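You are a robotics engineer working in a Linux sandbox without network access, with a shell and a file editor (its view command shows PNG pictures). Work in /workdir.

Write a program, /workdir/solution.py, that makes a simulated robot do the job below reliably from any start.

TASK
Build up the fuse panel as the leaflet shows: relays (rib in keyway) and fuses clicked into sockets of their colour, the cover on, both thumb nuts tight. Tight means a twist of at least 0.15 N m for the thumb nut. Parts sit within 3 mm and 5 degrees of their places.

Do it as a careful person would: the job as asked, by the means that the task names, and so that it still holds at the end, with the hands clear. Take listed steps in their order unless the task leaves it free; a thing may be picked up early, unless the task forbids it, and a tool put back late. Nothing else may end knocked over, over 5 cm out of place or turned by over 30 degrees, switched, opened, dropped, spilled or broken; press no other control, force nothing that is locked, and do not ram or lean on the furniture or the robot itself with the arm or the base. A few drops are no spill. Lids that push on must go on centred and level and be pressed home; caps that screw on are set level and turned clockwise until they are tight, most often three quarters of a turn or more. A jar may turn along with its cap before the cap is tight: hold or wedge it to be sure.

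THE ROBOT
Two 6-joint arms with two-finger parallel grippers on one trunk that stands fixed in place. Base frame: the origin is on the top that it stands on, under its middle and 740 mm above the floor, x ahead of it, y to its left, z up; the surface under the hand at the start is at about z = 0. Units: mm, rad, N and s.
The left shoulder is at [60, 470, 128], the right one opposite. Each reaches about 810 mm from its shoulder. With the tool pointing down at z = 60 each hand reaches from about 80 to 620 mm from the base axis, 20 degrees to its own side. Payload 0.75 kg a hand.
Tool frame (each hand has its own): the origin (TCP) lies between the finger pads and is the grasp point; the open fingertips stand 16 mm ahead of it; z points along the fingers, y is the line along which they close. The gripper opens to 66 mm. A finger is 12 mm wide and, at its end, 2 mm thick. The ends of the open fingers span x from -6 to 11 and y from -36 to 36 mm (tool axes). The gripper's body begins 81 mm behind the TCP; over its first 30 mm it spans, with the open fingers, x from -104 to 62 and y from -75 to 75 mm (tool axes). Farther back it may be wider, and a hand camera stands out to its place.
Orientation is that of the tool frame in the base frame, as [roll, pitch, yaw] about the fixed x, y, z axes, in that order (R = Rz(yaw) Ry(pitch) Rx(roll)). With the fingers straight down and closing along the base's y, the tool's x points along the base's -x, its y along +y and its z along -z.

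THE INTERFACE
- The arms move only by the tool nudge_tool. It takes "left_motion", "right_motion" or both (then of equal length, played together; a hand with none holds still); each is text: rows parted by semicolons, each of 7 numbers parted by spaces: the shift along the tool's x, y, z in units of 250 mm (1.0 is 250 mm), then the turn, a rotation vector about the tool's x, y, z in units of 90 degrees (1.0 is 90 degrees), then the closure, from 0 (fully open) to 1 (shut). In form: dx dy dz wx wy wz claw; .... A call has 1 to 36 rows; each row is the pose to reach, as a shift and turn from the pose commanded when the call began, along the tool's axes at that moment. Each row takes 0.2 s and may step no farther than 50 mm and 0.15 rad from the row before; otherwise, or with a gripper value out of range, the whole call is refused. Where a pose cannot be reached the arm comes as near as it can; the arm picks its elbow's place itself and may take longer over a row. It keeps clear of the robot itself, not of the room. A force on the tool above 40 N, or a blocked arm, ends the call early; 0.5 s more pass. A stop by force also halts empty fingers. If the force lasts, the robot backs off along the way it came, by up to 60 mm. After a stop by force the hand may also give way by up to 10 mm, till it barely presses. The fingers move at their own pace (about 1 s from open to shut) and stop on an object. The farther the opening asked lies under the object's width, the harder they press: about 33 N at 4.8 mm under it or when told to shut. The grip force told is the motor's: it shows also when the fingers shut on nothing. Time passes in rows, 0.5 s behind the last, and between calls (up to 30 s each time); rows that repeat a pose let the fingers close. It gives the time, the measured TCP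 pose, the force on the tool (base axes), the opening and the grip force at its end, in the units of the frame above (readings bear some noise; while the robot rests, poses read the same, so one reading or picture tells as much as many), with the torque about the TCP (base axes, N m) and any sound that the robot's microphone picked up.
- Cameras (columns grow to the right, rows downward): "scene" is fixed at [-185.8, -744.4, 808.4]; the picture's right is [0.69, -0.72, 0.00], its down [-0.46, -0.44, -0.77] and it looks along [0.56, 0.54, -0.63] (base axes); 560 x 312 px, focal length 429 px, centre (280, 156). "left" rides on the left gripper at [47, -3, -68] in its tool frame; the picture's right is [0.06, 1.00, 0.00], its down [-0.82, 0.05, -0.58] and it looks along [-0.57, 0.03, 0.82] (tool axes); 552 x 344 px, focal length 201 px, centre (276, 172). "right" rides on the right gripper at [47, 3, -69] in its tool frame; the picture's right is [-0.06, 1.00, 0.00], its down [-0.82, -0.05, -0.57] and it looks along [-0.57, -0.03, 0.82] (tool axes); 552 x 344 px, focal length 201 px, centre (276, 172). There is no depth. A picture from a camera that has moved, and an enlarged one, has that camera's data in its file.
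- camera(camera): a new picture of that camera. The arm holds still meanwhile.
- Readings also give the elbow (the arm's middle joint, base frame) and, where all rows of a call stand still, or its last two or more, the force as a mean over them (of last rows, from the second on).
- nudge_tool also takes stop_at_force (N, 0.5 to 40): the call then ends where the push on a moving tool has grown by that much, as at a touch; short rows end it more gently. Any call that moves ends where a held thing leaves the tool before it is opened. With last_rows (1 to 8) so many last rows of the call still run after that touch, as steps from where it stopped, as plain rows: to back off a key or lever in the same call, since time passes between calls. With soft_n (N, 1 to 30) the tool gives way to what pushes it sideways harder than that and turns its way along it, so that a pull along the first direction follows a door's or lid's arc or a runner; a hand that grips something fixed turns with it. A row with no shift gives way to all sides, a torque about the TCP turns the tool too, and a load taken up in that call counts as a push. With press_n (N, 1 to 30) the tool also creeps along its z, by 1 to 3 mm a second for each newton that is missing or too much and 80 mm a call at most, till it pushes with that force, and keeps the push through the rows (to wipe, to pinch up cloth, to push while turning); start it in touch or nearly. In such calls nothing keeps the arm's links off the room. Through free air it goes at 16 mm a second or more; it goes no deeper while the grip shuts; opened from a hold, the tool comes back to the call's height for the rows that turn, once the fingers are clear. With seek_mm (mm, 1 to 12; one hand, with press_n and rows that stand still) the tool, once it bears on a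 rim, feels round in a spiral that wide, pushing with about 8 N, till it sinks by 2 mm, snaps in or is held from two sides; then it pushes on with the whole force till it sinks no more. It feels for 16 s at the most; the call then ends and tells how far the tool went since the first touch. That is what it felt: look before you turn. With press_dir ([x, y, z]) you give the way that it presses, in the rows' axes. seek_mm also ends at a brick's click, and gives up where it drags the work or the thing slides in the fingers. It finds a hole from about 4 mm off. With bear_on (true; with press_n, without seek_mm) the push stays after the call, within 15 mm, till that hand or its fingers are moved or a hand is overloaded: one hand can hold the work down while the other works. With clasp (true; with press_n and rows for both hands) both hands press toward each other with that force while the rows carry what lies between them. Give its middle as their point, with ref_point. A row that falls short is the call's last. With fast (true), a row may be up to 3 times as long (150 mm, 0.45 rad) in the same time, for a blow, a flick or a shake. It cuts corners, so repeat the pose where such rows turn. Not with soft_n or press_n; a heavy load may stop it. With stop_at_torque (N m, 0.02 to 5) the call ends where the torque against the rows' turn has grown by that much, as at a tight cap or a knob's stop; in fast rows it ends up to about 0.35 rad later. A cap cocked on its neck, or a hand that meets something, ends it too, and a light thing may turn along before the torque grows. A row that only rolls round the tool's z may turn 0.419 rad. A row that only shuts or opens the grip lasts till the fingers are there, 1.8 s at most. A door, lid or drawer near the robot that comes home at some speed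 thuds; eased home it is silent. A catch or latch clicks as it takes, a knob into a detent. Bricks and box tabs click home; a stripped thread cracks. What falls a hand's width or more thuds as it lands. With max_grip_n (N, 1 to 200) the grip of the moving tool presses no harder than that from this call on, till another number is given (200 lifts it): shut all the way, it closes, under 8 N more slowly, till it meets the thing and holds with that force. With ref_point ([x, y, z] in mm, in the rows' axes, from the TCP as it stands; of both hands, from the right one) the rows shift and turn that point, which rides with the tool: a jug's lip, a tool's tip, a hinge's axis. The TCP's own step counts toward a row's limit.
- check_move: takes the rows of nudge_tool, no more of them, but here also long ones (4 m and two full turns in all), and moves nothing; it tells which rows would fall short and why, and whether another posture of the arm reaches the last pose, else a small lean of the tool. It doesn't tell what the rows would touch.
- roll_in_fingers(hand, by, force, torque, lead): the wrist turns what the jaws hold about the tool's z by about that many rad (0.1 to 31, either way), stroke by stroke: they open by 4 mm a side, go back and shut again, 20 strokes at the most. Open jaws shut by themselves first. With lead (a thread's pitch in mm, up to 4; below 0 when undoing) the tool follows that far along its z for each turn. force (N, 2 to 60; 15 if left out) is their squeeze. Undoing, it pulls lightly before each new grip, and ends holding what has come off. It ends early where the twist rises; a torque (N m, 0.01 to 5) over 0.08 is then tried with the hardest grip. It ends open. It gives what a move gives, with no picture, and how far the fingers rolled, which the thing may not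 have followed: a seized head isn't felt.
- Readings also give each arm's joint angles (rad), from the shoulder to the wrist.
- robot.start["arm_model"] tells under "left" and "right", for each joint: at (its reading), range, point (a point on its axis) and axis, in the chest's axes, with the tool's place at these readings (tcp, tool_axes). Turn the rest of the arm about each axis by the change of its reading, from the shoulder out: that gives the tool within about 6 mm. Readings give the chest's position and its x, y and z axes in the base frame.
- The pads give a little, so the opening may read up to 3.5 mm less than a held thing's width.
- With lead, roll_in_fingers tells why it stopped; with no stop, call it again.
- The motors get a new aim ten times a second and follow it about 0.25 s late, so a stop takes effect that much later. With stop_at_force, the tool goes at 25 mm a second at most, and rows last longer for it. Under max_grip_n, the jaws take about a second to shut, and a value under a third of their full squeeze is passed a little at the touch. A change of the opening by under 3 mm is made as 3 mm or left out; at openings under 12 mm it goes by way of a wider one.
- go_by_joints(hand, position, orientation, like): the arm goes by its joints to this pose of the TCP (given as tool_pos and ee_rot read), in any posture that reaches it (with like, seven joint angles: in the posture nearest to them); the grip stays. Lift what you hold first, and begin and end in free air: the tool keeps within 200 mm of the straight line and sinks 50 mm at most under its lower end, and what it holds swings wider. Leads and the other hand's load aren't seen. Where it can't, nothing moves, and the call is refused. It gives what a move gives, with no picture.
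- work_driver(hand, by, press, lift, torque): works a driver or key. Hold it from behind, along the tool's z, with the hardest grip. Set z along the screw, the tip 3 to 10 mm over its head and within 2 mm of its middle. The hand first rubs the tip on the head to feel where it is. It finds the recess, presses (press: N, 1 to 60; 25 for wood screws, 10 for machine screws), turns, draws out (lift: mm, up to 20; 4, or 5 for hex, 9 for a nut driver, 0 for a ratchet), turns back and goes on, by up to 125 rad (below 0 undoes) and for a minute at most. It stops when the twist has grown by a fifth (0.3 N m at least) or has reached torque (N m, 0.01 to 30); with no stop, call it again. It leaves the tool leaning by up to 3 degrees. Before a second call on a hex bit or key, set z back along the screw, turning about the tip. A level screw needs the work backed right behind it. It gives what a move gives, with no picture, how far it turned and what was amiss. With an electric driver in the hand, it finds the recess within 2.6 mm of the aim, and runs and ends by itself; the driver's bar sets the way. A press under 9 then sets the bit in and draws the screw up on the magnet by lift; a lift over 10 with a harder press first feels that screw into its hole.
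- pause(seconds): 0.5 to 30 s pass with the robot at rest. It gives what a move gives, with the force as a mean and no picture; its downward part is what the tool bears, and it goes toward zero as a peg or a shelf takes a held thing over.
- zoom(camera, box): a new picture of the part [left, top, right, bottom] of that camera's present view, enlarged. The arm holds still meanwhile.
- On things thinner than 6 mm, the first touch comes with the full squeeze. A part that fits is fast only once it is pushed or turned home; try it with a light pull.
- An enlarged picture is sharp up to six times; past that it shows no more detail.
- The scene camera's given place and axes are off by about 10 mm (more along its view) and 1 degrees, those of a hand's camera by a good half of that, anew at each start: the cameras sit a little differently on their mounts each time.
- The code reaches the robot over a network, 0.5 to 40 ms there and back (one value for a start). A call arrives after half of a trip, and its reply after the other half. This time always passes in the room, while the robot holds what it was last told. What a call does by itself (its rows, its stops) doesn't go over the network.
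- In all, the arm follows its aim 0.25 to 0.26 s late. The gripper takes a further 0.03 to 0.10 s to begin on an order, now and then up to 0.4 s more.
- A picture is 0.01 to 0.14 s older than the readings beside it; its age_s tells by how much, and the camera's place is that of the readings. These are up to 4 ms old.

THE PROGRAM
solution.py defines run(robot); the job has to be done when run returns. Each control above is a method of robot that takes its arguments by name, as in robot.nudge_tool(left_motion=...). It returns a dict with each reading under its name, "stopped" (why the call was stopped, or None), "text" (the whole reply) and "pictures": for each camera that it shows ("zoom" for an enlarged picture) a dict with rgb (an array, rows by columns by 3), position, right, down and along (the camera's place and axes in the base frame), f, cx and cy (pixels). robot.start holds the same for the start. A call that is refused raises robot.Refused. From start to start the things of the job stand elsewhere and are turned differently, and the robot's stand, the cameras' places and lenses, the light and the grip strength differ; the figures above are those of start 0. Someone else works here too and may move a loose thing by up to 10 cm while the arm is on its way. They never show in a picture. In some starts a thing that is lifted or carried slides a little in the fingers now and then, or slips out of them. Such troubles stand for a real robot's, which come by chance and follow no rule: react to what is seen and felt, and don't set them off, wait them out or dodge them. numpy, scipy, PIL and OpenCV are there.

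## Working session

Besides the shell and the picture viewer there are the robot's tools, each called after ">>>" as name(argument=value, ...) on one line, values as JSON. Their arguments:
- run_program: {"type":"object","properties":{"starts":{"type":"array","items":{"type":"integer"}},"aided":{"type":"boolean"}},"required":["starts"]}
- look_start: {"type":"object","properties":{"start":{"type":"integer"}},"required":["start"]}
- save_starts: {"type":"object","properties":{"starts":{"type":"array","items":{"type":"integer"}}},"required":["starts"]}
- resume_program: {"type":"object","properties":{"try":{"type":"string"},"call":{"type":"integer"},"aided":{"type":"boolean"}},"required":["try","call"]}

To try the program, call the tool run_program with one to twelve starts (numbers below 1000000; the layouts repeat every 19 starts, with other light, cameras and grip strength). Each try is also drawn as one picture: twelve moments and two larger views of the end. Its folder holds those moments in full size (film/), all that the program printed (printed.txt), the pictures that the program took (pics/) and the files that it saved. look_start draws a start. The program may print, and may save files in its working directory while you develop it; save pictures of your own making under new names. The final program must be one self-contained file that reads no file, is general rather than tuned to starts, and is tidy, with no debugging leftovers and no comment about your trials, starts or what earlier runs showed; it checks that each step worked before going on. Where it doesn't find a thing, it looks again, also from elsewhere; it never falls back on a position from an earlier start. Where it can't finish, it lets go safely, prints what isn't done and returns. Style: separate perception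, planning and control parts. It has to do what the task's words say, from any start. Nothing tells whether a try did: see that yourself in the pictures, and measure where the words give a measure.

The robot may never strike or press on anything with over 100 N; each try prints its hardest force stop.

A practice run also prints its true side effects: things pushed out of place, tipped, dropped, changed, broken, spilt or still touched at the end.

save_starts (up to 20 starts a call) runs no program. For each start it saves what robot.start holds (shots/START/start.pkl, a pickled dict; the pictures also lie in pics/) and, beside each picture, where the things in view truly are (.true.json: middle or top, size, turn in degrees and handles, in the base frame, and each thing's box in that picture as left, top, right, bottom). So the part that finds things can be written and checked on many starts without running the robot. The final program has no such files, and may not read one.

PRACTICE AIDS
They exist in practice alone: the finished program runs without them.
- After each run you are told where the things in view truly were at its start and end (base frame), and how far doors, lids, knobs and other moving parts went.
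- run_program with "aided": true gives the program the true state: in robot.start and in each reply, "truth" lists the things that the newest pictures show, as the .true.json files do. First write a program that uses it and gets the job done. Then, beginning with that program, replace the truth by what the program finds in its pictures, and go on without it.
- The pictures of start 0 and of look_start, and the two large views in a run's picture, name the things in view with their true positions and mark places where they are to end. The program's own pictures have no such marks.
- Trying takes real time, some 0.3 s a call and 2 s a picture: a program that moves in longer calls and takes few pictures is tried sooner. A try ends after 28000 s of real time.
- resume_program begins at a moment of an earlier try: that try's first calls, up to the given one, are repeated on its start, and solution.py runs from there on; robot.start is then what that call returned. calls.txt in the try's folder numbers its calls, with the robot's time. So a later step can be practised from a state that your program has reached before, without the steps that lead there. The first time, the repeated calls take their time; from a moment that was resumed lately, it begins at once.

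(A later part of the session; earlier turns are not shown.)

```bash
cd /workdir; cat src/3_control.py
```

```text
# ======================================================================================
# Control
# ======================================================================================

class Trouble(Exception):
    """A step did not work out. place is where things may have changed, if anywhere."""

    def __init__(self, what, place=None):
        super().__init__(what)
        self.place = place


class Arm:
    """One arm with its gripper and camera.

    Poses and joint angles are true ones: readings plus the calibrated offsets. The motors
    are aimed beyond the wanted angles to make up for sag and friction. load is the thing
    in the fingers, with its pose in the tool's frame.
    """

    STIFFNESS = np.array([43.0, 265.0, 227.0, 78.0, 37.0, 10.4])
    CLOSE_ENOUGH = np.array([0.7, 0.8, 1.0, 2.0, 2.0, 4.0]) / 1000
    FULL_WIDTH = 66.0
    NOTHING_THERE = 9.5

    def __init__(self, robot, side):
        self.robot, self.side = robot, side
        self.sign = 1 if side == "left" else -1
        self.reading = robot.start
        self.chain = Chain(np.array(self.reading["chest position"]) + [60, self.sign * 470, 0])
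        self.home = np.array([self.sign * 0.25, -0.55, 1.75, 0.0, 1.7, 0.0])
        self.offsets = np.zeros(6)
        self.mount_error = np.zeros(6)
        self.mount = inv(self.read_pose()) @ camera_frame(robot.start["pictures"][side])
        self.gains = table_gains(robot.start["pictures"][side]["rgb"])
        self.lens = View(robot.start["pictures"][side], np.eye(4), self.gains)
        self.aim = self.read_joints()
        self.closure = 0.0
        self.heard = []
        self.load = None

    # ---- readings

    def read_pose(self):
        R = Rotation.from_euler("xyz", self.reading[self.side + "_ee_rot"]).as_matrix()
        return frame(R, self.reading[self.side + "_tool_pos"])

    def read_joints(self):
        signs = [-self.sign, 1, 1, -self.sign, 1, -self.sign]
        told = np.delete(self.reading[self.side + "_joint angles"], 2) * signs
        return (told + self.chain.joints(self.read_pose())) / 2

    @property
    def q(self):
        return self.read_joints() + self.offsets

    @property
    def pose(self):
        return self.chain.tool(self.q)

    @property
    def width(self):
        return self.reading[self.side + "_width"]

    @property
    def force(self):
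        return np.array(self.reading[self.side + "_wrist_force"])

    @property
    def touching(self):
        return self.force[2] > 9 or norm(self.force) > 16

    @property
    def clicked(self):
        return any("snap" in sound for sound in self.heard)

    @property
    def hand(self):
        return hand_points(self.width, tuple(self.load.boxes()) if self.load else ())

    def camera_pose(self, q):
        return self.chain.tool(q) @ self.mount @ twist(self.mount_error)

    def call(self, control, **arguments):
        """Use one of the robot's controls, and take note of its readings."""
        try:
            self.reading = control(**arguments)
        except self.robot.Refused as refusal:
            raise Trouble(f"the robot refused a move ({refusal})") from None
        if self.reading.get("heard"):
            self.heard.append(str(self.reading["heard"]))

    def wait(self):
        self.call(self.robot.pause, seconds=0.5)

    # ---- rows

    def play(self, q):
        """Per joint: the aim's lead that balances the arm's weight, and the friction's dead band."""
        lever = abs(np.sin(q[1] + self.chain.BEND)) * 5.2 + 3.4
        tilt = np.sin(q[3]) * np.sin(q[4]) * np.sin(q[1] + q[2])
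        centre = np.array([0, -2.3 * lever, -9, 4 * tilt, 0, 0])
        band = np.array([2.5, 3.5 + lever, 7, 3, 3, 2])
        return centre / 1000, band / 1000

    def guess_aim(self):
        """Assume that the motors aim where the arm stands, as they do after the robot has ended a move by itself."""
        q = self.read_joints()
        self.aim = q + self.play(q)[0]

    def resync(self):
        """Give the motors an absolute aim where the arm stands, so that rows start from a known pose."""
        self.guess_aim()
        T = self.chain.tool(self.aim)
        with contextlib.suppress(Trouble):
            self.call(self.robot.go_by_joints, hand=self.side, like=self.reading[self.side + "_joint angles"],
                      position=T[:3, 3].tolist(), orientation=Rotation.from_matrix(T[:3, :3]).as_euler("xyz").tolist())

    def send(self, aims):
        """Play one row for each aim (joint angles as read). False if the robot ended the move early."""
        for first in range(0, len(aims), 36):
            batch = aims[first:first + 36]
            back = inv(self.chain.tool(self.aim))
            rows = [untwist(back @ self.chain.tool(q)) / ([250] * 3 + [np.pi / 2] * 3) for q in batch]
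            text = ";".join(" ".join(f"{v:.6f}" for v in (*row, self.closure)) for row in rows)
            self.call(self.robot.nudge_tool, **{self.side + "_motion": text})
            self.aim = batch[-1]
            short = self.reading["stopped"] or "as far as" in self.reading["text"]
            if short:
                self.guess_aim()
            if self.load and self.width < 4:
                lost, self.load = self.load, None
                raise Trouble(f"the {lost} slipped from the fingers", self.pose[:3, 3])
            if short:
                return False
        return True

    def spread(self, aims, pace):
        """Fill in aims so that no row is longer than pace (mm) or turns too far."""
        rows, last = [], self.aim
        for q in aims:
            count = 1
            while True:
                steps = [last + (q - last) * k / count for k in range(count + 1)]
                poses = [self.chain.tool(s) for s in steps]
                worst = max(max(d / pace, a / min(0.14, pace / 100)) for d, a in map(gap, poses, poses[1:]))
                if worst <= 1:
                    break
                count = max(count + 1, int(count * worst))
            rows += steps[1:]
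            last = q
        return rows

    # ---- moves

    def follow(self, path, pace=45.0):
        """Go through true joint angles, leading each joint by its play."""
        aims, last = [], self.q
        for q in path:
            centre, band = self.play(q)
            aims.append(q - self.offsets + centre + band * np.clip((q - last) / 0.002, -1, 1))
            last = q
        return self.send(self.spread(aims, pace))

    def line(self, goal, pace=20.0):
        """Go straight to a pose."""
        start = self.pose
        length, angle = gap(start, goal)
        count = int(max(length / min(pace, 12), angle / 0.06)) + 1
        return self.follow([self.chain.joints(between(start, goal, (k + 1) / count)) for k in range(count)], pace)

    def correct(self, goal, gain=0.7):
        """One step of closed-loop control toward a nearby pose."""
        now = self.read_joints()
        error = self.chain.joints(goal) - self.q
        centre, band = self.play(now)
        way, lead = np.sign(error), self.aim - now
        edge = centre + way * band * 0.8
        lead = np.where(way * (lead - edge) > 0, lead, edge)
        aim = np.where(abs(error) > self.CLOSE_ENOUGH, now + lead + gain * error, self.aim)
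        return self.send(self.spread([aim], 8.0))

    def settle(self, goal, within=0.8, tries=8):
        """Come to rest at a nearby pose in free air, giving up at a touch; returns the distance left."""
        for done in range(tries):
            distance, angle = gap(self.pose, goal)
            if max(distance, np.degrees(angle)) < within * (1 + done / 8) or self.touching:
                break
            self.correct(goal)
        return gap(self.pose, goal)[0]

    def pushing(self, q, force):
        """The aim with which the tool, held up at the joint angles q, pushes with a force vector."""
        torque = self.chain.jacobian(q)[:3].T @ np.asarray(force, float) / 1000
        return q - self.offsets + self.play(q)[0] + torque / self.STIFFNESS

    def press(self, at, force, pace=4.0):
        return self.send(self.spread([self.pushing(self.chain.joints(at), force)], pace))

    def drag(self, shift, force):
        """Go straight along a shift while pushing with a force vector."""
        start, last, aims = self.pose, self.q, []
        for share in np.linspace(0, 1, int(norm(shift) / 4) + 2)[1:]:
            q = self.chain.joints(shifted(start, share * shift))
            aims.append(self.pushing(q, force) + self.play(q)[1] * np.clip((q - last) / 0.002, -1, 1))
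            last = q
        return self.send(self.spread(aims, 8.0))

    def click(self, top):
        """From above, press harder and harder on a part whose top is near a pose, until it clicks.

        Returns how far below that pose the fingertips got.
        """
        depth = lambda: top[2, 3] - self.pose[2, 3]
        self.line(shifted(top, 8 * Z))
        self.settle(shifted(top, 7 * Z), 1.0, 3)
        self.heard.clear()
        self.line(shifted(top, -3 * Z), 8)
        for force in (12, 21, 28, 33, 37, 41):
            if not self.clicked and depth() < self.NOTHING_THERE:
                self.press(shifted(top, -depth() * Z), -force * Z)
        self.relax()
        return depth()

    def screw(self):
        """Turn a nut clockwise for a while, stroke by stroke; True if its twist ended that."""
        self.load = None
        self.call(self.robot.roll_in_fingers, hand=self.side, by=10.4, force=15, torque=0.25, lead=1.0)
        self.closure = float(np.clip(1 - self.width / self.FULL_WIDTH, 0, 1))
        self.guess_aim()
        return "twist" in (self.reading["stopped"] or "")

    def withstands(self, torque):
        """Whether a nut between the fingers bears that much clockwise twist, once it has been turned on with it."""
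        self.grip(0)
        for _ in range(20):
            self.send([self.aim + np.eye(6)[5] * 0.012])
            if self.width > 4 and abs(self.reading[self.side + "_ft_torque"][2]) > torque:
                return True
        return False

    def roll(self, angle, force):
        """Turn the wrist while pushing with a force vector."""
        aim, count = self.pushing(self.q, force), int(abs(angle) / 0.3) + 1
        aim[5] = self.aim[5]
        self.send(self.spread([aim], 4.0))
        return self.send([aim + np.eye(6)[5] * angle * (k + 1) / count for k in range(count)])

    def relax(self):
        self.press(self.pose, np.zeros(3))

    def grip(self, width):
        """Open or shut the fingers to a width; zero squeezes."""
        self.closure, self.load = float(np.clip(1 - width / self.FULL_WIDTH, 0, 1)), None
        self.send([self.aim] * 2)

    def rise(self, height):
        """Go straight up, as far as the joints allow."""
        steps = [self.chain.joints(shifted(self.pose, h * Z)) for h in np.linspace(0, height, int(height / 12) + 2)]
        self.follow([np.clip(q, self.chain.LOW - 0.1, self.chain.HIGH + 0.1) for q in steps[1:]], 20.0)

    # ---- camera

    def picture(self, box):
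        picture = self.robot.zoom(camera=self.side, box=[float(v) for v in box])["pictures"]["zoom"]
        read = self.chain.joints(camera_frame(picture) @ inv(self.mount))
        view = View(picture, self.camera_pose(read + self.offsets), self.gains)
        view.arm, view.read, view.tool, view.width = self, read, self.chain.tool(read + self.offsets), self.width
        return view

    def view(self, points=None, margin=0.0, hide_fingers=True):
        """A picture of the hand camera, enlarged to the given points plus a margin (mm) if there are any."""
        if points is None:
            view = self.picture([0, 0, *self.lens.size])
        else:
            view = self.picture(self.lens.box_around(apply(inv(self.camera_pose(self.q)), points), margin))
        if hide_fingers:
            view.hide_fingers()
        return view

    def panorama(self):
        """Two enlarged pictures that cover the clear upper half of the camera's view."""
        width, height = self.lens.size / 2
        views = [self.picture([left, 0, left + width, height]) for left in (0.1 * width, 0.9 * width)]
        for view in views:
            view.hide_fingers()
        return views


class Fitting:
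    """Moves that join the load of an arm to a seat. Heights are those of the load over the seat."""

    def __init__(self, arm, seat):
        self.arm, self.seat, self.grip = arm, seat, arm.load.pose

    def at(self, height):
        return shifted(self.seat, height * Z) @ inv(self.grip)

    @property
    def height(self):
        return (inv(self.seat) @ self.arm.pose @ self.grip)[2, 3]

    def come_down(self, clear, to):
        """Come to rest at a height that is clear, then go straight down."""
        self.arm.line(self.at(clear + 1))
        self.arm.settle(self.at(clear), 0.5)
        self.arm.line(self.at(to), 5)

    def find_way_in(self, clear, depth, force, strays):
        """Come down over the seat, or else beside it by one of the strays, till a light push takes the load below a depth."""
        aimed = self.seat
        for stray in [np.zeros(6)] + [side * np.array(stray) for stray in strays for side in (1, -1)]:
            self.seat = aimed @ twist(stray)
            self.come_down(clear, depth - 1.5)
            self.arm.press(self.at(self.height), -force * Z)
            if self.height < depth:
                return True
        return False

    def push_in(self):
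        """Push a part into its socket till it is well started; False if it does not go in."""
        if self.find_way_in(18, 10.3, 9, [(0, 1.6, 0, 0, 0, 0)]):
            for force in (16, 22, 26):
                if self.height > 6:
                    self.arm.press(self.at(self.height), -force * Z)
        self.arm.relax()
        return -3 < self.height < 7

    def lower_onto_studs(self):
        """Lower the cover over the studs; False if it does not come down."""
        if self.find_way_in(16, 9.5, 4, [(2, 0, 0, 0, 0, 0), (0, 2, 0, 0, 0, 0), (0, 0, 0, 0, 0, deg(1))]):
            self.arm.line(self.at(0), 5)
            self.arm.press(self.at(self.height), -8 * Z)
        self.arm.relax()
        return self.height < 2.5

    def start_thread(self):
        """Set a nut on its stud and turn it; True if it then stands a pull."""
        self.come_down(5, -1)
        self.arm.press(self.arm.pose, -6 * Z)
        self.arm.roll(5.1, -6 * Z)
        before = self.height
        self.arm.press(self.arm.pose, 14 * Z)
        holds = self.height < before + 1.0
        self.arm.relax()
        if not holds:
            self.arm.roll(-5.1, 0 * Z)
        return holds
```

```bash
cd /workdir; sed -n 1,340p src/4_perception.py
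```

```text
# ======================================================================================
# Perception
# ======================================================================================

def camera_frame(picture):
    U, _, V = np.linalg.svd(np.column_stack([picture["right"], picture["down"], picture["along"]]))
    return frame(U @ V, picture["position"])


def chroma(rgb):
    return (rgb + 2) / (rgb.sum(-1, keepdims=True) + 6)


def table_gains(rgb):
    """Channel gains that give the green table top its reference hue."""
    rgb = rgb.astype(np.float32)
    shares = chroma(rgb)
    red, green, blue = np.moveaxis(shares, -1, 0)
    table = (green > red + 0.04) & (green > blue) & (red > 0.22) & (rgb.sum(-1) > 200)
    if table.sum() < 500:
        return np.ones(3, np.float32)
    return (TABLE_SHARES / np.median(shares[table], 0)).astype(np.float32)


def ramp(value, zero, one):
    return np.clip((value - zero) / (one - zero), 0, 1)


def tint(rgb):
    """Hue and saturation as the angle and the length of a complex number."""
    red, green, blue = np.moveaxis(chroma(rgb) - GREY_SHARES, -1, 0)
    return (red - green) * np.float32(0.707) + (red + green - 2 * blue) * np.complex64(0.408j)


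def greyness(rgb):
    """1 for grey or white pixels, 0 for the table top and for coloured ones."""
    t = tint(rgb)
    return ramp(-t.real, 0.04, 0.018) * ramp(abs(t), 0.09, 0.05)


def likeness(rgb, colour, vivid=1.0):
    """How well each pixel matches a colour, from 0 to 1; with vivid below 1, paler shades count too."""
    if colour == "table":
        t = tint(rgb)
        return ramp(-t.real, 0.026, 0.042) * ramp(abs(t), 0.17, 0.13) * ramp(rgb.max(-1), 35, 55)
    if colour == "white":
        return greyness(rgb) * ramp(rgb.min(-1), 70, 120)
    if colour == "dark":
        return np.maximum(greyness(rgb) * ramp(rgb.max(-1), 135, 100), ramp(rgb.max(-1), 55, 35))
    hue, least, tolerance = HUES[colour]
    t = tint(rgb) * np.complex64(np.exp(-1j * deg(hue)))
    return (ramp(t.real, 0.65 * least * vivid, 1.35 * least * vivid) * ramp(rgb.max(-1), 20, 40)
            * ramp(abs(np.angle(t, deg=True)), tolerance + 5, tolerance - 5))


def contrast(rgb, colour, vivid=1.0):
    """An image whose value falls outward across the outline of a thing of that colour."""
    return -np.log(rgb.max(-1) + 10) if colour == "dark" else likeness(rgb, colour, vivid)


def sample(image, uv):
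    uv = uv.astype(np.float32)
    return cv2.remap(image, uv[..., 0], uv[..., 1], cv2.INTER_LINEAR, borderMode=cv2.BORDER_REPLICATE)


class View:
    """A picture, balanced on the table's colour and brightness, and the pinhole camera that took it."""

    def __init__(self, picture, pose, gains):
        self.rgb = picture["rgb"].astype(np.float32) * gains
        coarse = self.rgb[::6, ::6]
        table = likeness(coarse, "table") > 0.8
        if table.mean() > 0.05:
            self.rgb *= np.clip(160 / np.median(coarse[table][:, 1]), 0.6, 1.8)
        self.f = picture["f"]
        self.centre = np.array([picture["cx"], picture["cy"]]) - 0.5
        self.size = np.array(self.rgb.shape[1::-1])
        self.pose = pose
        self.clear = np.ones(self.rgb.shape[:2], np.float32)

    @property
    def eye(self):
        return self.pose[:3, 3]

    def depth(self, points):
        return (points - self.eye) @ self.pose[:3, 2]

    def pixels(self, points):
        local = apply(inv(self.pose), points)
        return self.centre + self.f * local[..., :2] / np.maximum(local[..., 2:], 1e-3)

    def holds(self, uv, border=0):
        return ((uv >= border) & (uv <= self.size - 1 - border)).all(-1)

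    def rays(self, uv):
        slope = (np.asarray(uv, float) - self.centre) / self.f
        return np.concatenate([slope, np.ones_like(slope[..., :1])], -1) @ self.pose[:3, :3].T

    def on_level(self, uv, height):
        rays = self.rays(uv)
        return self.eye + rays * (height - self.eye[2]) / np.minimum(rays[..., 2:], -1e-3)

    def paint(self, image, corners, value):
        """Fill the silhouette of a convex solid."""
        corners = corners[self.depth(corners) > 5]
        if len(corners) > 2:
            hull = cv2.convexHull(np.round(np.clip(self.pixels(corners), -1e4, 1e4) * 16).astype(np.int32))
            cv2.fillConvexPoly(image, hull, value, cv2.LINE_8, 4)

    def hide(self, corners):
        """Leave out of account what a convex solid covers."""
        self.paint(self.clear, corners, 0)

    def without(self, hulls):
        """A copy in which the given convex solids are hidden too."""
        view = copy.copy(self)
        view.clear = self.clear.copy()
        for corners in hulls:
            view.hide(corners)
        return view

    def hide_fingers(self):
        sections = finger_sections(self.width)
        for side, (a, b) in itertools.product((-1, 1), zip(sections, sections[1:])):
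            self.hide(apply(self.tool, np.vstack([a, b]) * [1, side, 1]))

    def spotlight(self, point, radius, cell):
        """The surroundings of a point as a camera turned toward it would see them, at cell mm a pixel."""
        spot = copy.copy(self)
        toward = (point - self.eye) / norm(point - self.eye)
        across = np.cross(self.pose[:3, 1], toward)
        across /= norm(across)
        spot.pose = frame(np.column_stack([across, np.cross(toward, across), toward]), self.eye)
        half = int(radius / cell)
        spot.f, spot.centre, spot.size = norm(point - self.eye) / cell, np.array([half, half]), np.full(2, 2 * half + 1)
        uv = self.pixels(self.eye + spot.rays(np.stack(np.meshgrid(*map(np.arange, spot.size)), -1)))
        shrink = min(int(self.f / spot.f) | 1, 9)
        spot.rgb = sample(cv2.blur(self.rgb, (shrink, shrink)), uv)
        spot.clear = sample(self.clear, uv) * self.holds(uv)
        return spot

    def shows(self, point, radius=22):
        """The share of a point's surroundings that is in the picture and not hidden."""
        return self.spotlight(point, radius, 3.0).clear.mean() if self.depth(point) > 30 else 0.0

    def box_around(self, points, margin):
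        """The part of the picture, of the picture's own shape, that holds the points."""
        uv = np.atleast_2d(self.pixels(points))
        pad = margin * self.f / max(np.mean(self.depth(points)), 20)
        low, high = np.clip(uv.min(0) - pad, 0, self.size), np.clip(uv.max(0) + pad, 0, self.size)
        span = self.size * np.clip(((high - low) / self.size).max(), 1 / 6, 1)
        corner = np.clip((low + high - span) / 2, 0, self.size - span)
        return [float(v) for v in (*corner, *(corner + span))]


# ---- fitting an outline to the edges in pictures

def find_steps(image, uv, outward, reach):
    """Along each outward normal: the offset and the height of the nearest strong fall in the image."""
    span = int(np.ceil(reach.max())) + 3
    t = np.arange(-span, span + 1.0)
    along = outward[:, None, ::-1] * [1, -1]
    line = uv[:, None] + t[None, :, None] * outward[:, None]
    profile = sum(sample(image, line + side * along) for side in (-1.2, 0, 1.2)) / 3
    fall = (profile[:, :-4] + 2 * profile[:, 1:-3] - 2 * profile[:, 3:-1] - profile[:, 4:]) / 3
    t = t[2:-2]
    peak = np.zeros(fall.shape, bool)
    peak[:, 1:-1] = (fall[:, 1:-1] >= fall[:, :-2]) & (fall[:, 1:-1] > fall[:, 2:])
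    merit = fall * peak * np.exp(-0.5 * (t / reach[:, None]) ** 2) * (abs(t) <= reach[:, None])
    best, rows = np.clip(merit.argmax(1), 1, len(t) - 2), np.arange(len(uv))
    a, b, c = fall[rows, best - 1], fall[rows, best], fall[rows, best + 1]
    offset = t[best] + np.clip(0.5 * (a - c) / np.minimum(a - 2 * b + c, -1e-6), -0.5, 0.5)
    return offset, np.where(merit[rows, best] > 0, b, 0)


def edge_planes(view, image, pose, outline, reach, least):
    """Matches outline points to edges. Gives the points, their planes through the eye, and how many were tried."""
    points, tangents, outward = outline
    placed = apply(pose, points)
    uv = view.pixels(placed)
    along = view.pixels(apply(pose, points + 0.1 * tangents)) - uv
    normal = along[:, ::-1] * [1, -1] / (norm(along)[:, None] + 1e-9)
    out = view.pixels(apply(pose, points + 0.1 * outward)) - uv
    normal *= np.where((out * normal).sum(1) < 0, -1, 1)[:, None]
    seen = view.holds(uv, 3) & (view.depth(placed) > 20) & (sample(view.clear, uv[None])[0] > 0.9)
    if not seen.any():
        return np.zeros((0, 3)), np.zeros((0, 4)), 0
    points, uv, normal = points[seen], uv[seen], normal[seen]
    offset, height = find_steps(image, uv, normal, np.clip(reach * view.f / view.depth(placed[seen]), 2, 60))
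    edge = uv + offset[:, None] * normal
    planes = np.c_[normal, -((edge - view.centre) * normal).sum(1) / view.f] @ view.pose[:3, :3].T
    planes /= norm(planes)[:, None]
    found = height > least
    return points[found], np.c_[planes, -planes @ view.eye][found], int(seen.sum())


class Fit:
    """The pose near `guess` at which an outline lies on the edges of one or more pictures.

    layers are pairs of a view and an image whose value falls outward across the outline;
    outline(view, pose) gives points, tangents and outward directions in the thing's frame;
    prior is the information that holds the pose at the guess.
    """

    def __init__(self, layers, outline, guess, reaches, prior, least):
        pose = guess.copy()
        for reach in reaches:
            found = [edge_planes(view, image, pose, outline(view, pose), reach, least) for view, image in layers]
            points, planes = np.vstack([f[0] for f in found]), np.vstack([f[1] for f in found])
            for round_ in range(4):
                miss = (apply(pose, points) * planes[:, :3]).sum(1) + planes[:, 3]
                local = planes[:, :3] @ pose[:3, :3]
                J = np.c_[local, np.cross(points, local)]
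                scale = max(0.15, reach / 2 / (1 + round_))
                weight = 1 / (1 + (miss / scale) ** 2) ** 2 / max(scale, 0.3) ** 2
                self.information = (J * weight[:, None]).T @ J
                pull = J.T @ (weight * miss) + prior @ untwist(inv(guess) @ pose)
                pose = pose @ twist(-np.linalg.solve(self.information + prior, pull))
        self.pose = pose
        self.matched = int((abs(miss) < max(0.4, 0.6 * reaches[-1])).sum())
        self.share = self.matched / max(sum(f[2] for f in found), 1)


# ---- things of a known shape

def silhouette(corners, step=1.5):
    """The outline function of a convex solid."""
    def outline(view, pose):
        ring = corners[cv2.convexHull(view.pixels(apply(pose, corners)).astype(np.float32), returnPoints=False)[:, 0]]
        rows = []
        for a, b in zip(ring, np.roll(ring, 1, 0)):
            count = int(norm(b - a) / step)
            rows += [(a + (b - a) * (k + 0.5) / count, b - a) for k in range(count)]
        points, tangents = (np.array(column) for column in zip(*rows))
        return points, tangents / norm(tangents)[:, None], (points - corners.mean(0)) / 10
    return outline


def evidence(view, colour):
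    """Per pixel: how like the body's colour, metal and something dark it is, and whether it counts."""
    maps = [likeness(view.rgb, colour), greyness(view.rgb), likeness(view.rgb, "dark"), np.ones_like(view.clear)]
    return (np.stack(maps, -1) * view.clear[..., None]).astype(np.float32)


# Rows: elsewhere, body, metal, dark trimming, around the metal, around the body.
TEMPLATE_WEIGHTS = np.float32([[0, 0, 0, 0], [1, 0, 0, -0.45], [0, 0.7, 0, -0.3], [0, 0, 1.5, -0.6],
                               [-0.3, -0.25, 0, 0], [-0.7, 0, 0, 0]])


def template(view, kind, pose, rim):
    """Per pixel, what the evidence counts if the thing is at that pose."""
    label = np.zeros(view.size[::-1], np.uint8)
    eye = apply(inv(pose), view.eye)
    front = [(eye - box.pose[:3, 3]) @ outward > -abs(box.half @ outward) for box, _, outward in kind.trimmings]
    for layer in (False, None, True):
        if layer is None:
            view.paint(label, apply(pose, kind.body), 1)
        for (box, look, _), in_front in zip(kind.trimmings, front):
            if layer is not None and in_front == layer:
                view.paint(label, apply(pose, box.corners()), 2 if look == "metal" else 3)
    brush = np.ones((2 * rim + 1,) * 2, np.uint8)
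    for inside, around in ((2, 4), (1, 5)):
        label[(cv2.dilate(np.uint8(label == inside), brush) > 0) & (label == 0)] = around
    return TEMPLATE_WEIGHTS[label]


def level_prior(pose, height, tilt):
    """Information that holds a thing at its height and level, each within the given spread."""
    up = pose[2, :3]
    prior = np.eye(6) * 1e-3
    prior[:3, :3] += np.outer(up, up) / height ** 2
    prior[3:, 3:] += (np.eye(3) - np.outer(up, up)) / tilt ** 2
    return prior


def fit_thing(views, thing, prior, reaches=(3, 1.5, 0.8)):
    layers = [(view, cv2.GaussianBlur(contrast(view.rgb, thing.colour), (0, 0), 0.8)) for view in views]
    return Fit(layers, silhouette(thing.kind.body), thing.pose, reaches, prior, 0.2)


def agreement(view, thing, cell=0.5):
    """The area (mm2) that speaks for the thing at its pose, and its share of the most there could be."""
    spot = view.spotlight(thing.place, thing.kind.radius + 5, cell)
    weights = template(spot, thing.kind, thing.pose, int(2.5 / cell))
    seen = (weights * evidence(spot, thing.colour)).sum()
    return seen * cell ** 2, seen / max(np.maximum(weights.sum(-1), 0).sum(), 1)


class Matcher:
    """Slides the templates of a kind of thing over the surroundings of a point."""

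    def __init__(self, view, point, colour, kind, leeway):
        self.kind = kind
        self.wide, self.narrow = (view.spotlight(point, kind.radius + 5 + extra, 1.0) for extra in (leeway, 0))
        self.maps = evidence(self.wide, colour)

    def match(self, pose):
        """For the thing at a pose on the line of sight: the best score, and the pose shifted there on its level."""
        scores = cv2.matchTemplate(self.maps, template(self.narrow, self.kind, pose, 3), cv2.TM_CCORR)
        _, score, _, corner = cv2.minMaxLoc(scores)
        return score, frame(pose[:3, :3], self.wide.on_level(self.narrow.centre + corner, pose[2, 3]))


def settle_on_edges(view, thing):
    """Refine the pose of a thing that rests on a level; returns the area that speaks for it."""
    spot = view.spotlight(thing.place, thing.kind.radius + 12, 0.33)
    thing.pose = fit_thing([spot], thing, level_prior(thing.pose, 0.15, 0.01), (4, 2, 1)).pose
    area, thing.score = agreement(view, thing)
    return area


def rests_along(view, point, kind, supports):
    """The ways a thing can rest on the line of sight to a point, on the table or on one of the supports."""
    uv = view.pixels(point)
    for R, height, odds in kind.rests:
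        middle = view.on_level(uv, height)
        if all(support.beside(middle) > -5 for support in supports):
            yield R, middle, odds
        for support in supports:
            sunk = kind.size[2] / 2 if R is UP else height
            middle = view.on_level(uv, support.corners()[:, 2].max() + sunk)
            if support.beside(middle) < 3:
                yield R, middle, min(odds, 0.92)


def locate(view, point, colour, kinds, supports=()):
    """The thing of that colour and of one of the kinds that best explains the view near a point, or None."""
    found = []
    for kind in kinds:
        matcher = Matcher(view, point, colour, kind, 16)
        for R, middle, odds in rests_along(view, point, kind, supports):
            yaws = np.arange(0, kind.period if abs(R[2, 2]) > 0.9 else 2 * np.pi, deg(15))
            best = sorted((matcher.match(frame(rot(Z, yaw) @ R, middle)) for yaw in yaws), key=lambda one: -one[0])
            found += [(score * odds, odds, Thing(kind, colour, pose)) for score, pose in best[:3 if odds == 1 else 1]]
    rated = [(settle_on_edges(view, thing) * odds, thing) for _, odds, thing in sorted(found, key=lambda one: -one[0])[:5]]
    return max(rated, key=lambda one: one[0], default=(0, None))[1]
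```

```bash
cd /workdir; sed -n 341,700p src/4_perception.py
```

```text
def find_again(view, thing):
    """The thing as a close view shows it, near where it was and turned much the same; or None.

    Glare lowers the score, but a thing that has gone scores below zero. A part that shows well
    also tells its height by its size.
    """
    again = Thing(thing.kind, thing.colour, Matcher(view, thing.place, thing.colour, thing.kind, 14).match(thing.pose)[1])
    settle_on_edges(view, again)
    distance, angle = gap(again.pose, thing.pose)
    if again.score < 0 or distance > (13 if again.score > 0.5 else 5) or angle > deg(15 if again.score > 0.5 else 5):
        return None
    if again.score > 0.65 and thing.kind in (FUSE, RELAY):
        spot = view.spotlight(again.place, thing.kind.radius + 12, 0.2)
        fit = fit_thing([spot], again, level_prior(again.pose, 10, 0.003), (1.5, 1, 0.6))
        if fit.share > 0.7 and gap(fit.pose, again.pose)[0] < 10:
            again.pose = between(again.pose, fit.pose, 0.8)
    return again


def blobs(view, colour, height, table):
    """Patches of a colour that could be things on the table: how good the view of each is, and its point."""
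    scale = view.f / (view.eye[2] - height)
    brush = cv2.getStructuringElement(cv2.MORPH_ELLIPSE, (int(scale * (10 if colour == "white" else 6)) | 1,) * 2)
    mask = cv2.morphologyEx(np.uint8(likeness(view.rgb, colour) * view.clear > 0.5), cv2.MORPH_OPEN, brush)
    _, _, stats, centres = cv2.connectedComponentsWithStats(mask)
    for area, uv in zip(stats[1:, cv2.CC_STAT_AREA], centres[1:]):
        point = view.on_level(uv, height)
        area *= (view.depth(point) / view.f) ** 2 * view.depth(point) / norm(point - view.eye)
        if 110 < area < 4000 and cv2.pointPolygonTest(table, point[:2], True) > 12:
            steep = (view.eye[2] - height) / norm(point - view.eye)
            yield steep + view.shows(point, 30) + min(area, 500) / 2000, point


def find_things(views, colour, kinds, table, supports=()):
    """All things of a colour and of the given kinds that the views show within the table's outline."""
    found, misses = [], []
    height = kinds[0].rests[0][1] + 4
    candidates = [(quality, point, view) for view in views for quality, point in blobs(view, colour, height, table)]
    for _, point, view in sorted(candidates, key=lambda one: -one[0]):
        for _ in range(3):
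            rest = view.without([corners for thing in found for corners in thing.hulls(3)])
            spot = rest.spotlight(point, 32, 1.0)
            left = (likeness(spot.rgb, colour) * spot.clear).sum()
            known = any(norm(thing.place - point) < 25 for thing in found)
            if left < (330 if known else 100) or sum(norm(miss - point) < 15 for miss in misses) > 1:
                break
            thing = locate(rest, point, colour, kinds, supports)
            if thing is None or thing.score < 0.45 or any(norm(thing.place - other.place) < 18 for other in found):
                misses.append(point)
                break
            found.append(thing)
    return found


# ---- a thing in the fingers

@functools.cache
def creases(kind):
    """Points along the edges of a body and its blades: place, direction, and the normals of the two faces."""
    rows = []
    for corners in [kind.body] + [box.corners() for box, _, _ in kind.trimmings if kind is FUSE]:
        hull = ConvexHull(corners)
        for one, others in enumerate(hull.neighbors):
            for other in others[others > one]:
                normals = hull.equations[[one, other], :3]
                a, b = corners[np.intersect1d(hull.simplices[one], hull.simplices[other])]
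                count = round(norm(b - a) / 2) * (normals[0] @ normals[1] < 0.9)
                rows += [(a + (b - a) * (k + 0.5) / count, (b - a) / norm(b - a), *normals) for k in range(count)]
    return tuple(np.array(column, np.float32) for column in zip(*rows))


def lasting_edges(views):
    """Thin edges that all the views have in common, upright ones and level ones; strong ones count 1."""
    maps = []
    for upright in (1, 0):
        smooth = [cv2.GaussianBlur(np.log(view.rgb + 12), (0, 0), 2.5 - 1.3 * upright, sigmaY=1.2 + 0.6 * upright)
                  for view in views]
        slope = np.min([norm(cv2.Sobel(image, -1, upright, 1 - upright)) / 8 for image in smooth], 0)
        crest = slope >= cv2.dilate(slope, np.ones((3 - 2 * upright, 1 + 2 * upright)))
        maps.append(crest * slope ** 2 / (slope ** 2 + 0.013 ** 2))
    return maps


class HandFit:
    """The pose in the tool's frame at which a held thing shows, and the share of its edges that fit there.

    The views are of the same part of the picture, with the hand in different places, so the
    background drops out. The thing may have slid along the pads and swung about the closing line.
    """

    # Blur (mm), candidates kept, then steps and their numbers: swing (degrees), across, sideways, along the sight.
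    SEARCH = ((0.5, 6, (4, 0.7, 0.8, 3), (8, 14, 2, 1)), (0.3, 3, (1.5, 0.3, 0.3, 1), (2, 2, 2, 2)),
              (0.18, 1, (0.6, 0.12, 0.15, 0.4), (2, 2, 1, 2)))

    def __init__(self, views, load):
        self.load, self.lens = load, copy.copy(views[-1])
        self.lens.pose = inv(self.lens.tool) @ self.lens.pose
        sight = (load.place - self.lens.eye) * [1, 0, 1]
        self.axes = np.array([np.cross(Y, sight) / norm(sight), Y, sight / norm(sight)])
        edges, scale = lasting_edges(views), self.lens.f / self.lens.depth(load.place)
        coloured = cv2.blur(np.mean([likeness(view.rgb, load.colour, 0.5) for view in views], 0), (5, 5))
        self.coloured = 0.4 + 0.6 * ramp(cv2.dilate(coloured, np.ones((int(2 * scale) | 1,) * 2)), 0.1, 0.6)
        best = [(0.0, 0.0, 0.0, np.zeros(3))]
        for blur, keep, steps, counts in self.SEARCH:
            self.edges = [np.minimum(cv2.GaussianBlur(one, (0, 0), blur * scale) * 2.5 * blur * scale, 1) for one in edges]
            swings, *lines = [np.arange(-n, n + 1) * step for step, n in zip(steps, counts)]
            grid = np.stack(np.meshgrid(*lines), -1).reshape(-1, 3)
            found = [self.best_shift(swing + by, shift + grid) for _, _, swing, shift in best for by in deg(swings)]
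            best = sorted(found, key=lambda one: -one[0])[:keep]
        _, self.share, swing, shift = best[0]
        self.pose = frame(rot(Y, swing) @ load.pose[:3, :3], load.place + shift @ self.axes)

    def best_shift(self, swing, shifts):
        """The best of the shifts for the thing swung by an angle: merit, share, swing and shift."""
        points, tangents, *normals = creases(self.load.kind)
        R, places = rot(Y, swing) @ self.load.pose[:3, :3], self.load.place + shifts @ self.axes
        toward = ((self.lens.eye - places) @ R)[:, None].astype(np.float32) - points
        half = self.load.kind.size / 2 - 0.3
        ends = np.array([(side * half - points) / (toward + 1e-6) for side in (-1, 1)])
        enters, leaves = ends.min(0).max(-1), ends.max(0).min(-1)
        seen = np.logical_or(*((toward * normal).sum(-1) > 0 for normal in normals)) & ((enters > leaves) | (leaves < 0.02))
        weight = seen * norm(np.cross(toward, tangents)) / norm(toward)
        uv = self.lens.pixels(places[:, None] + points @ R.T)
        found = np.where(abs(tangents @ R[1]) > 0.7, sample(self.edges[1], uv), sample(self.edges[0], uv))
        found *= np.where((abs(points) < half + 0.4).all(1), sample(self.coloured, uv), 0.7)
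        odd = np.minimum(norm(shifts / [3, 0.8, 1.5]) ** 2 + (swing / deg(4)) ** 2, 9 + norm(shifts / [6, 0.8, 3]) ** 2)
        merit = ((found - 0.35) * weight).sum(1) - odd / 2
        k = merit.argmax()
        return merit[k], found[k] @ weight[k] / weight[k].sum(), swing, shifts[k]


# ---- big things, found by where they cover the table

class Chart:
    """What the views tell of each cell of the table top: whether one saw it bare, and how white it looked."""

    CELL, LOW, HIGH = 3.0, np.array([-60, -800]), np.array([840, 720])

    def __init__(self, views):
        axes = [np.arange(low, high, self.CELL) for low, high in zip(self.LOW, self.HIGH)]
        grid = np.stack(np.meshgrid(*axes, [0], indexing="ij"), -1)[:, :, 0]
        self.bare, self.white, count = (np.zeros(grid.shape[:2], np.float32) for _ in range(3))
        for view in views:
            uv = view.pixels(grid)
            seen = np.float32(sample(view.clear, uv) * view.holds(uv) * (view.depth(grid) > 30))
            rgb = cv2.blur(view.rgb, (3, 3))
            bare = cv2.morphologyEx(likeness(rgb, "table"), cv2.MORPH_OPEN, np.ones((7, 7)))
            self.bare = np.maximum(self.bare, seen * sample(bare, uv))
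            self.white += seen * sample(likeness(rgb, "white"), uv)
            count += seen
        self.white /= np.maximum(count, 1)
        self.seen = count > 0.5

    def cells(self, points):
        """Points as columns and rows for OpenCV."""
        return np.round((points[:, 1::-1] - self.LOW[::-1]) / self.CELL).astype(np.int32)

    def points(self, cells):
        return np.reshape(cells, (-1, 2))[:, ::-1] * self.CELL + self.LOW

    def table(self):
        """The outline of the table top."""
        bare = cv2.morphologyEx(np.uint8(self.bare > 0.6), cv2.MORPH_OPEN, np.ones((5, 5)))
        _, labels, stats, _ = cv2.connectedComponentsWithStats(bare)
        large = stats[:, cv2.CC_STAT_AREA] > 0.2 * stats[1:, cv2.CC_STAT_AREA].max()
        return np.float32(self.points(cv2.convexHull(cv2.findNonZero(np.uint8(large[labels] * bare)))))

    def search(self, kind, turns):
        """The white thing whose footprint best covers the table, with bare table around it."""
        half, best = int(kind.radius / self.CELL) + 8, (-np.inf, None)
        maps = np.dstack([self.white - self.bare, self.bare])
        maps = cv2.copyMakeBorder(maps, half, half, half, half, cv2.BORDER_CONSTANT)
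        offsets = np.stack(np.mgrid[-half:half + 1, -half:half + 1], -1) * self.CELL
        for turn in turns:
            beyond = (abs(offsets @ rot(Z, turn)[:2, :2]) - kind.size[:2] / 2).max(-1)
            inside, around = (beyond < 0) & (beyond > -24), (beyond > 0) & (beyond < 15)
            weights = np.float32(np.dstack([inside / inside.sum(), around / around.sum()]))
            _, score, _, cell = cv2.minMaxLoc(cv2.matchTemplate(maps, weights, cv2.TM_CCORR))
            if score > best[0]:
                best = score, frame(rot(Z, turn), [*self.points(cell)[0], kind.rests[0][1]])
        return Thing(kind, "white", best[1], best[0])

    def explain(self, corners):
        """Strike out the cells under a convex solid."""
        for layer in (self.white, self.seen.view(np.uint8)):
            cv2.fillConvexPoly(layer, cv2.convexHull(self.cells(corners)), 0)

    def clutter(self, table):
        """Tall boxes over the patches of the table that are covered by something unknown."""
        covered = cv2.fillConvexPoly(np.zeros(self.seen.shape, np.uint8), self.cells(table), 1)
        covered = cv2.morphologyEx(covered * self.seen * (self.bare < 0.3), cv2.MORPH_OPEN, np.ones((11, 11)))
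        patches = [self.points(c) for c in cv2.findContours(covered, cv2.RETR_EXTERNAL, cv2.CHAIN_APPROX_SIMPLE)[0]]
        return [Box((*patch.min(0) - 10, 0), (*patch.max(0) + 10, 260)) for patch in patches]


def fit_footprint(views, thing):
    """The pose at which a big thing's outline parts it from the bare table."""
    skin = np.vstack([box.skin(30) for box in thing.boxes()])
    near = [view for view in views if (view.holds(view.pixels(skin)) & (view.depth(skin) > 30)).any()]
    layers = [(view, cv2.GaussianBlur(1 - likeness(view.rgb, "table"), (0, 0), 1.0)) for view in near]
    if not layers:
        return thing.pose
    prior = level_prior(thing.pose, 0.01, 1e-4) + np.diag([0.3, 0.3, 0, 0, 0, 3e4])
    return Fit(layers, silhouette(thing.kind.body, 6), thing.pose, (8, 5, 3), prior, 0.3).pose


# ---- the panel

def label_outline():
    rows = []
    for socket in SOCKETS:
        a, b = socket.label_half
        for side in (-1, 1):
            rows += [(socket.label + [side * a, u * b, 0], Y, side * X) for u in np.linspace(-0.85, 0.85, 8)]
            rows += [(socket.label + [u * a, side * b, 0], X, side * Y) for u in np.linspace(-0.6, 0.6, 4)]
    return tuple(np.array(column) for column in zip(*rows))


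LABEL_OUTLINE = label_outline()


def search_panel(view, guess, span, turns):
    """A rough pose of the panel, from the pattern of its coloured labels within span of the guess."""
    cell, sockets = 2.0, SOCKETS
    half = np.array([160, 160]) + span
    grid = np.stack(np.meshgrid(*[np.arange(-h, h + 1, cell) for h in half], [0], indexing="ij"), -1)[:, :, 0]
    uv = view.pixels(apply(guess, grid))
    flat = sample(view.rgb, uv) * view.holds(uv)[..., None]
    maps = {}
    for colour in {socket.colour for socket in sockets}:
        patch = cv2.blur(likeness(flat, colour), (13, 4))
        maps[colour] = patch - np.maximum(np.roll(patch, 6, 0), np.roll(patch, -6, 0))
    labels, n = np.array([socket.label for socket in sockets]), int(span / cell)
    best, cells = -np.inf, None
    for turn, scale in itertools.product(turns, (0.85, 0.92, 1.0, 1.08, 1.16)):
        index = np.round((scale * (labels @ rot(Z, turn).T)[:, :2] + half) / cell).astype(int)
        score = sum(maps[s.colour][i - n:i + n + 1, j - n:j + n + 1] for (i, j), s in zip(index, sockets))
        if score.max() > best:
            best, cells = score.max(), index + np.unravel_index(score.argmax(), score.shape) - n
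    model, seen = [], []
    for (i, j), socket in zip(cells, sockets):
        window = np.s_[max(i - 4, 0):i + 5, max(j - 6, 0):j + 7]
        patch = maps[socket.colour][window]
        if patch.max() > 0.2:
            weight = np.clip(patch - 0.7 * patch.max(), 0, None)[..., None]
            model.append(socket.label)
            seen.append(view.pixels(apply(guess, (weight * grid[window]).sum((0, 1)) / weight.sum())))
    if len(model) < 6:
        return None
    model, seen = np.array(model), np.array(seen)
    size = view.depth(guess[:3, 3]) / view.f

    def miss(v):
        off = (view.pixels(apply(guess @ twist(v), model)) - seen) * size
        return np.r_[off.ravel(), v * [0.005, 0.005, 0.1, 15, 15, 3]]

    start = np.r_[(cells * cell - half - labels[:, :2]).mean(0), 0, 0, 0, 0]
    return guess @ twist(least_squares(miss, start, loss="soft_l1").x)


def fit_labels(views, guess, reaches, prior=np.eye(6) * 1e-4):
    layers = [(view, np.minimum(2 * view.rgb.max(2) - view.rgb.min(2), 255)) for view in views]
    return Fit(layers, lambda view, pose: LABEL_OUTLINE, guess, reaches, prior, 25)


def fingertip_outline(width):
    """The edges of both fingertips that stand out in the hand camera's picture."""
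    upper, lower = np.array([8.16, width / 2 + 0.2, 16.0]), np.array([-2.0, width / 2 + 0.3, 16.07])
    outer, inner = np.array([0.207, 0.421, -1]), np.array([-0.419, 0.133, -1])
    rows = [(upper + 1.75 * Y + back * outer, outer, X) for back in range(2, 19, 2)]
    rows += [(lower + back * inner, inner, -Y) for back in range(2, 19, 2)]
    rows += [(upper + share * (lower - upper), X, -Y) for share in np.linspace(0.2, 0.8, 6)]
    return tuple(np.vstack([column, np.array(column) * [1, -1, 1]]) for column in zip(*rows))


def fit_fingertips(view):
    """Where the tool's frame shows in a view of the open fingers."""
    outline, image = fingertip_outline(view.width), -np.sqrt(view.rgb.mean(2))
    prior = np.diag([0.003] * 3 + [1e4] * 3)
    fits = [Fit([(view, image)], lambda view, pose: outline, view.tool @ frame(p=np.array(shift)), (6, 4, 2, 1, 0.6), prior, 1.0)
            for shift in [(0, 0, 0), (-6, 0, 8), (6, 0, -8), (-10, 0, 15), (0, 7, 0), (0, -7, 0), (6, 0, 4), (-6, 0, -4)]]
    return max(fits, key=lambda fit: fit.matched)


class Calibration:
    """Solves for both arms' joint offsets and camera mounts, and the panel's place.

    It is fed with fits of the panel's labels and of the fingertips.
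    """

    SPREAD = np.r_[[0.04] * 6, [7.0] * 3, [0.012] * 3]
    NOISE = np.diag(np.r_[[0.3] * 3, [0.0015] * 3] ** 2)

    def __init__(self, arms):
        self.arms, self.records = list(arms), []
        self.place, self.has_panel = np.zeros(3), False

    @property
    def panel(self):
        return frame(rot(Z, self.place[2]), [self.place[0], self.place[1], PANEL_HEIGHT])

    def add(self, arm, view, fit, of_panel=True):
        if of_panel and not self.has_panel:
            self.place = np.r_[fit.pose[:2, 3], np.arctan2(fit.pose[1, 0], fit.pose[0, 0])]
            self.has_panel = True
        spread = 8 * np.linalg.inv(fit.information + np.eye(6) * 1e-4) + self.NOISE
        self.records.append((arm, view.read, inv(view.pose) @ fit.pose, np.linalg.inv(spread), of_panel))
        for patience in (3000, 300, 30, 12):
            self.improve(patience)

    def improve(self, patience):
        """One Gauss-Newton step; records that miss by much more than patience (chi square) count little."""
        state = np.r_[self.place, *[np.r_[arm.offsets, arm.mount_error] for arm in self.arms]]
        prior = np.r_[0, 0, 0, np.tile(self.SPREAD ** -2, len(self.arms))]
        normal, pull = np.diag(prior + 1e-9), prior * state
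        for arm, read, seen, information, of_panel in self.records:
            points, axes, tool = arm.chain.links(read + arm.offsets)
            camera = tool @ arm.mount @ twist(arm.mount_error)
            target = self.panel if of_panel else tool
            miss = untwist(inv(camera @ seen) @ target)
            own, R, origin = camera[:3, :3].T, target[:3, :3], target[:3, 3]
            J = np.zeros((len(state), 6))
            first = 3 + 12 * self.arms.index(arm)
            if of_panel:
                J[0, :3], J[1, :3], J[2, 3:] = X, Y, Z
                J[first:first + 6] = -np.c_[np.cross(axes, origin - points), axes]
            J[first + 6:first + 12] = -np.vstack([np.c_[own, 0 * own], np.c_[np.cross(own, origin - camera[:3, 3]), own]])
            J = np.c_[J[:, :3] @ R, J[:, 3:] @ R]
            weight = information / (1 + miss @ information @ miss / patience)
            normal, pull = normal + J @ weight @ J.T, pull + J @ weight @ miss
        state -= np.linalg.solve(normal, pull)
        self.place = state[:3]
        for k, arm in enumerate(self.arms):
            arm.offsets, arm.mount_error = state[3 + 12 * k:9 + 12 * k], state[9 + 12 * k:15 + 12 * k]
```

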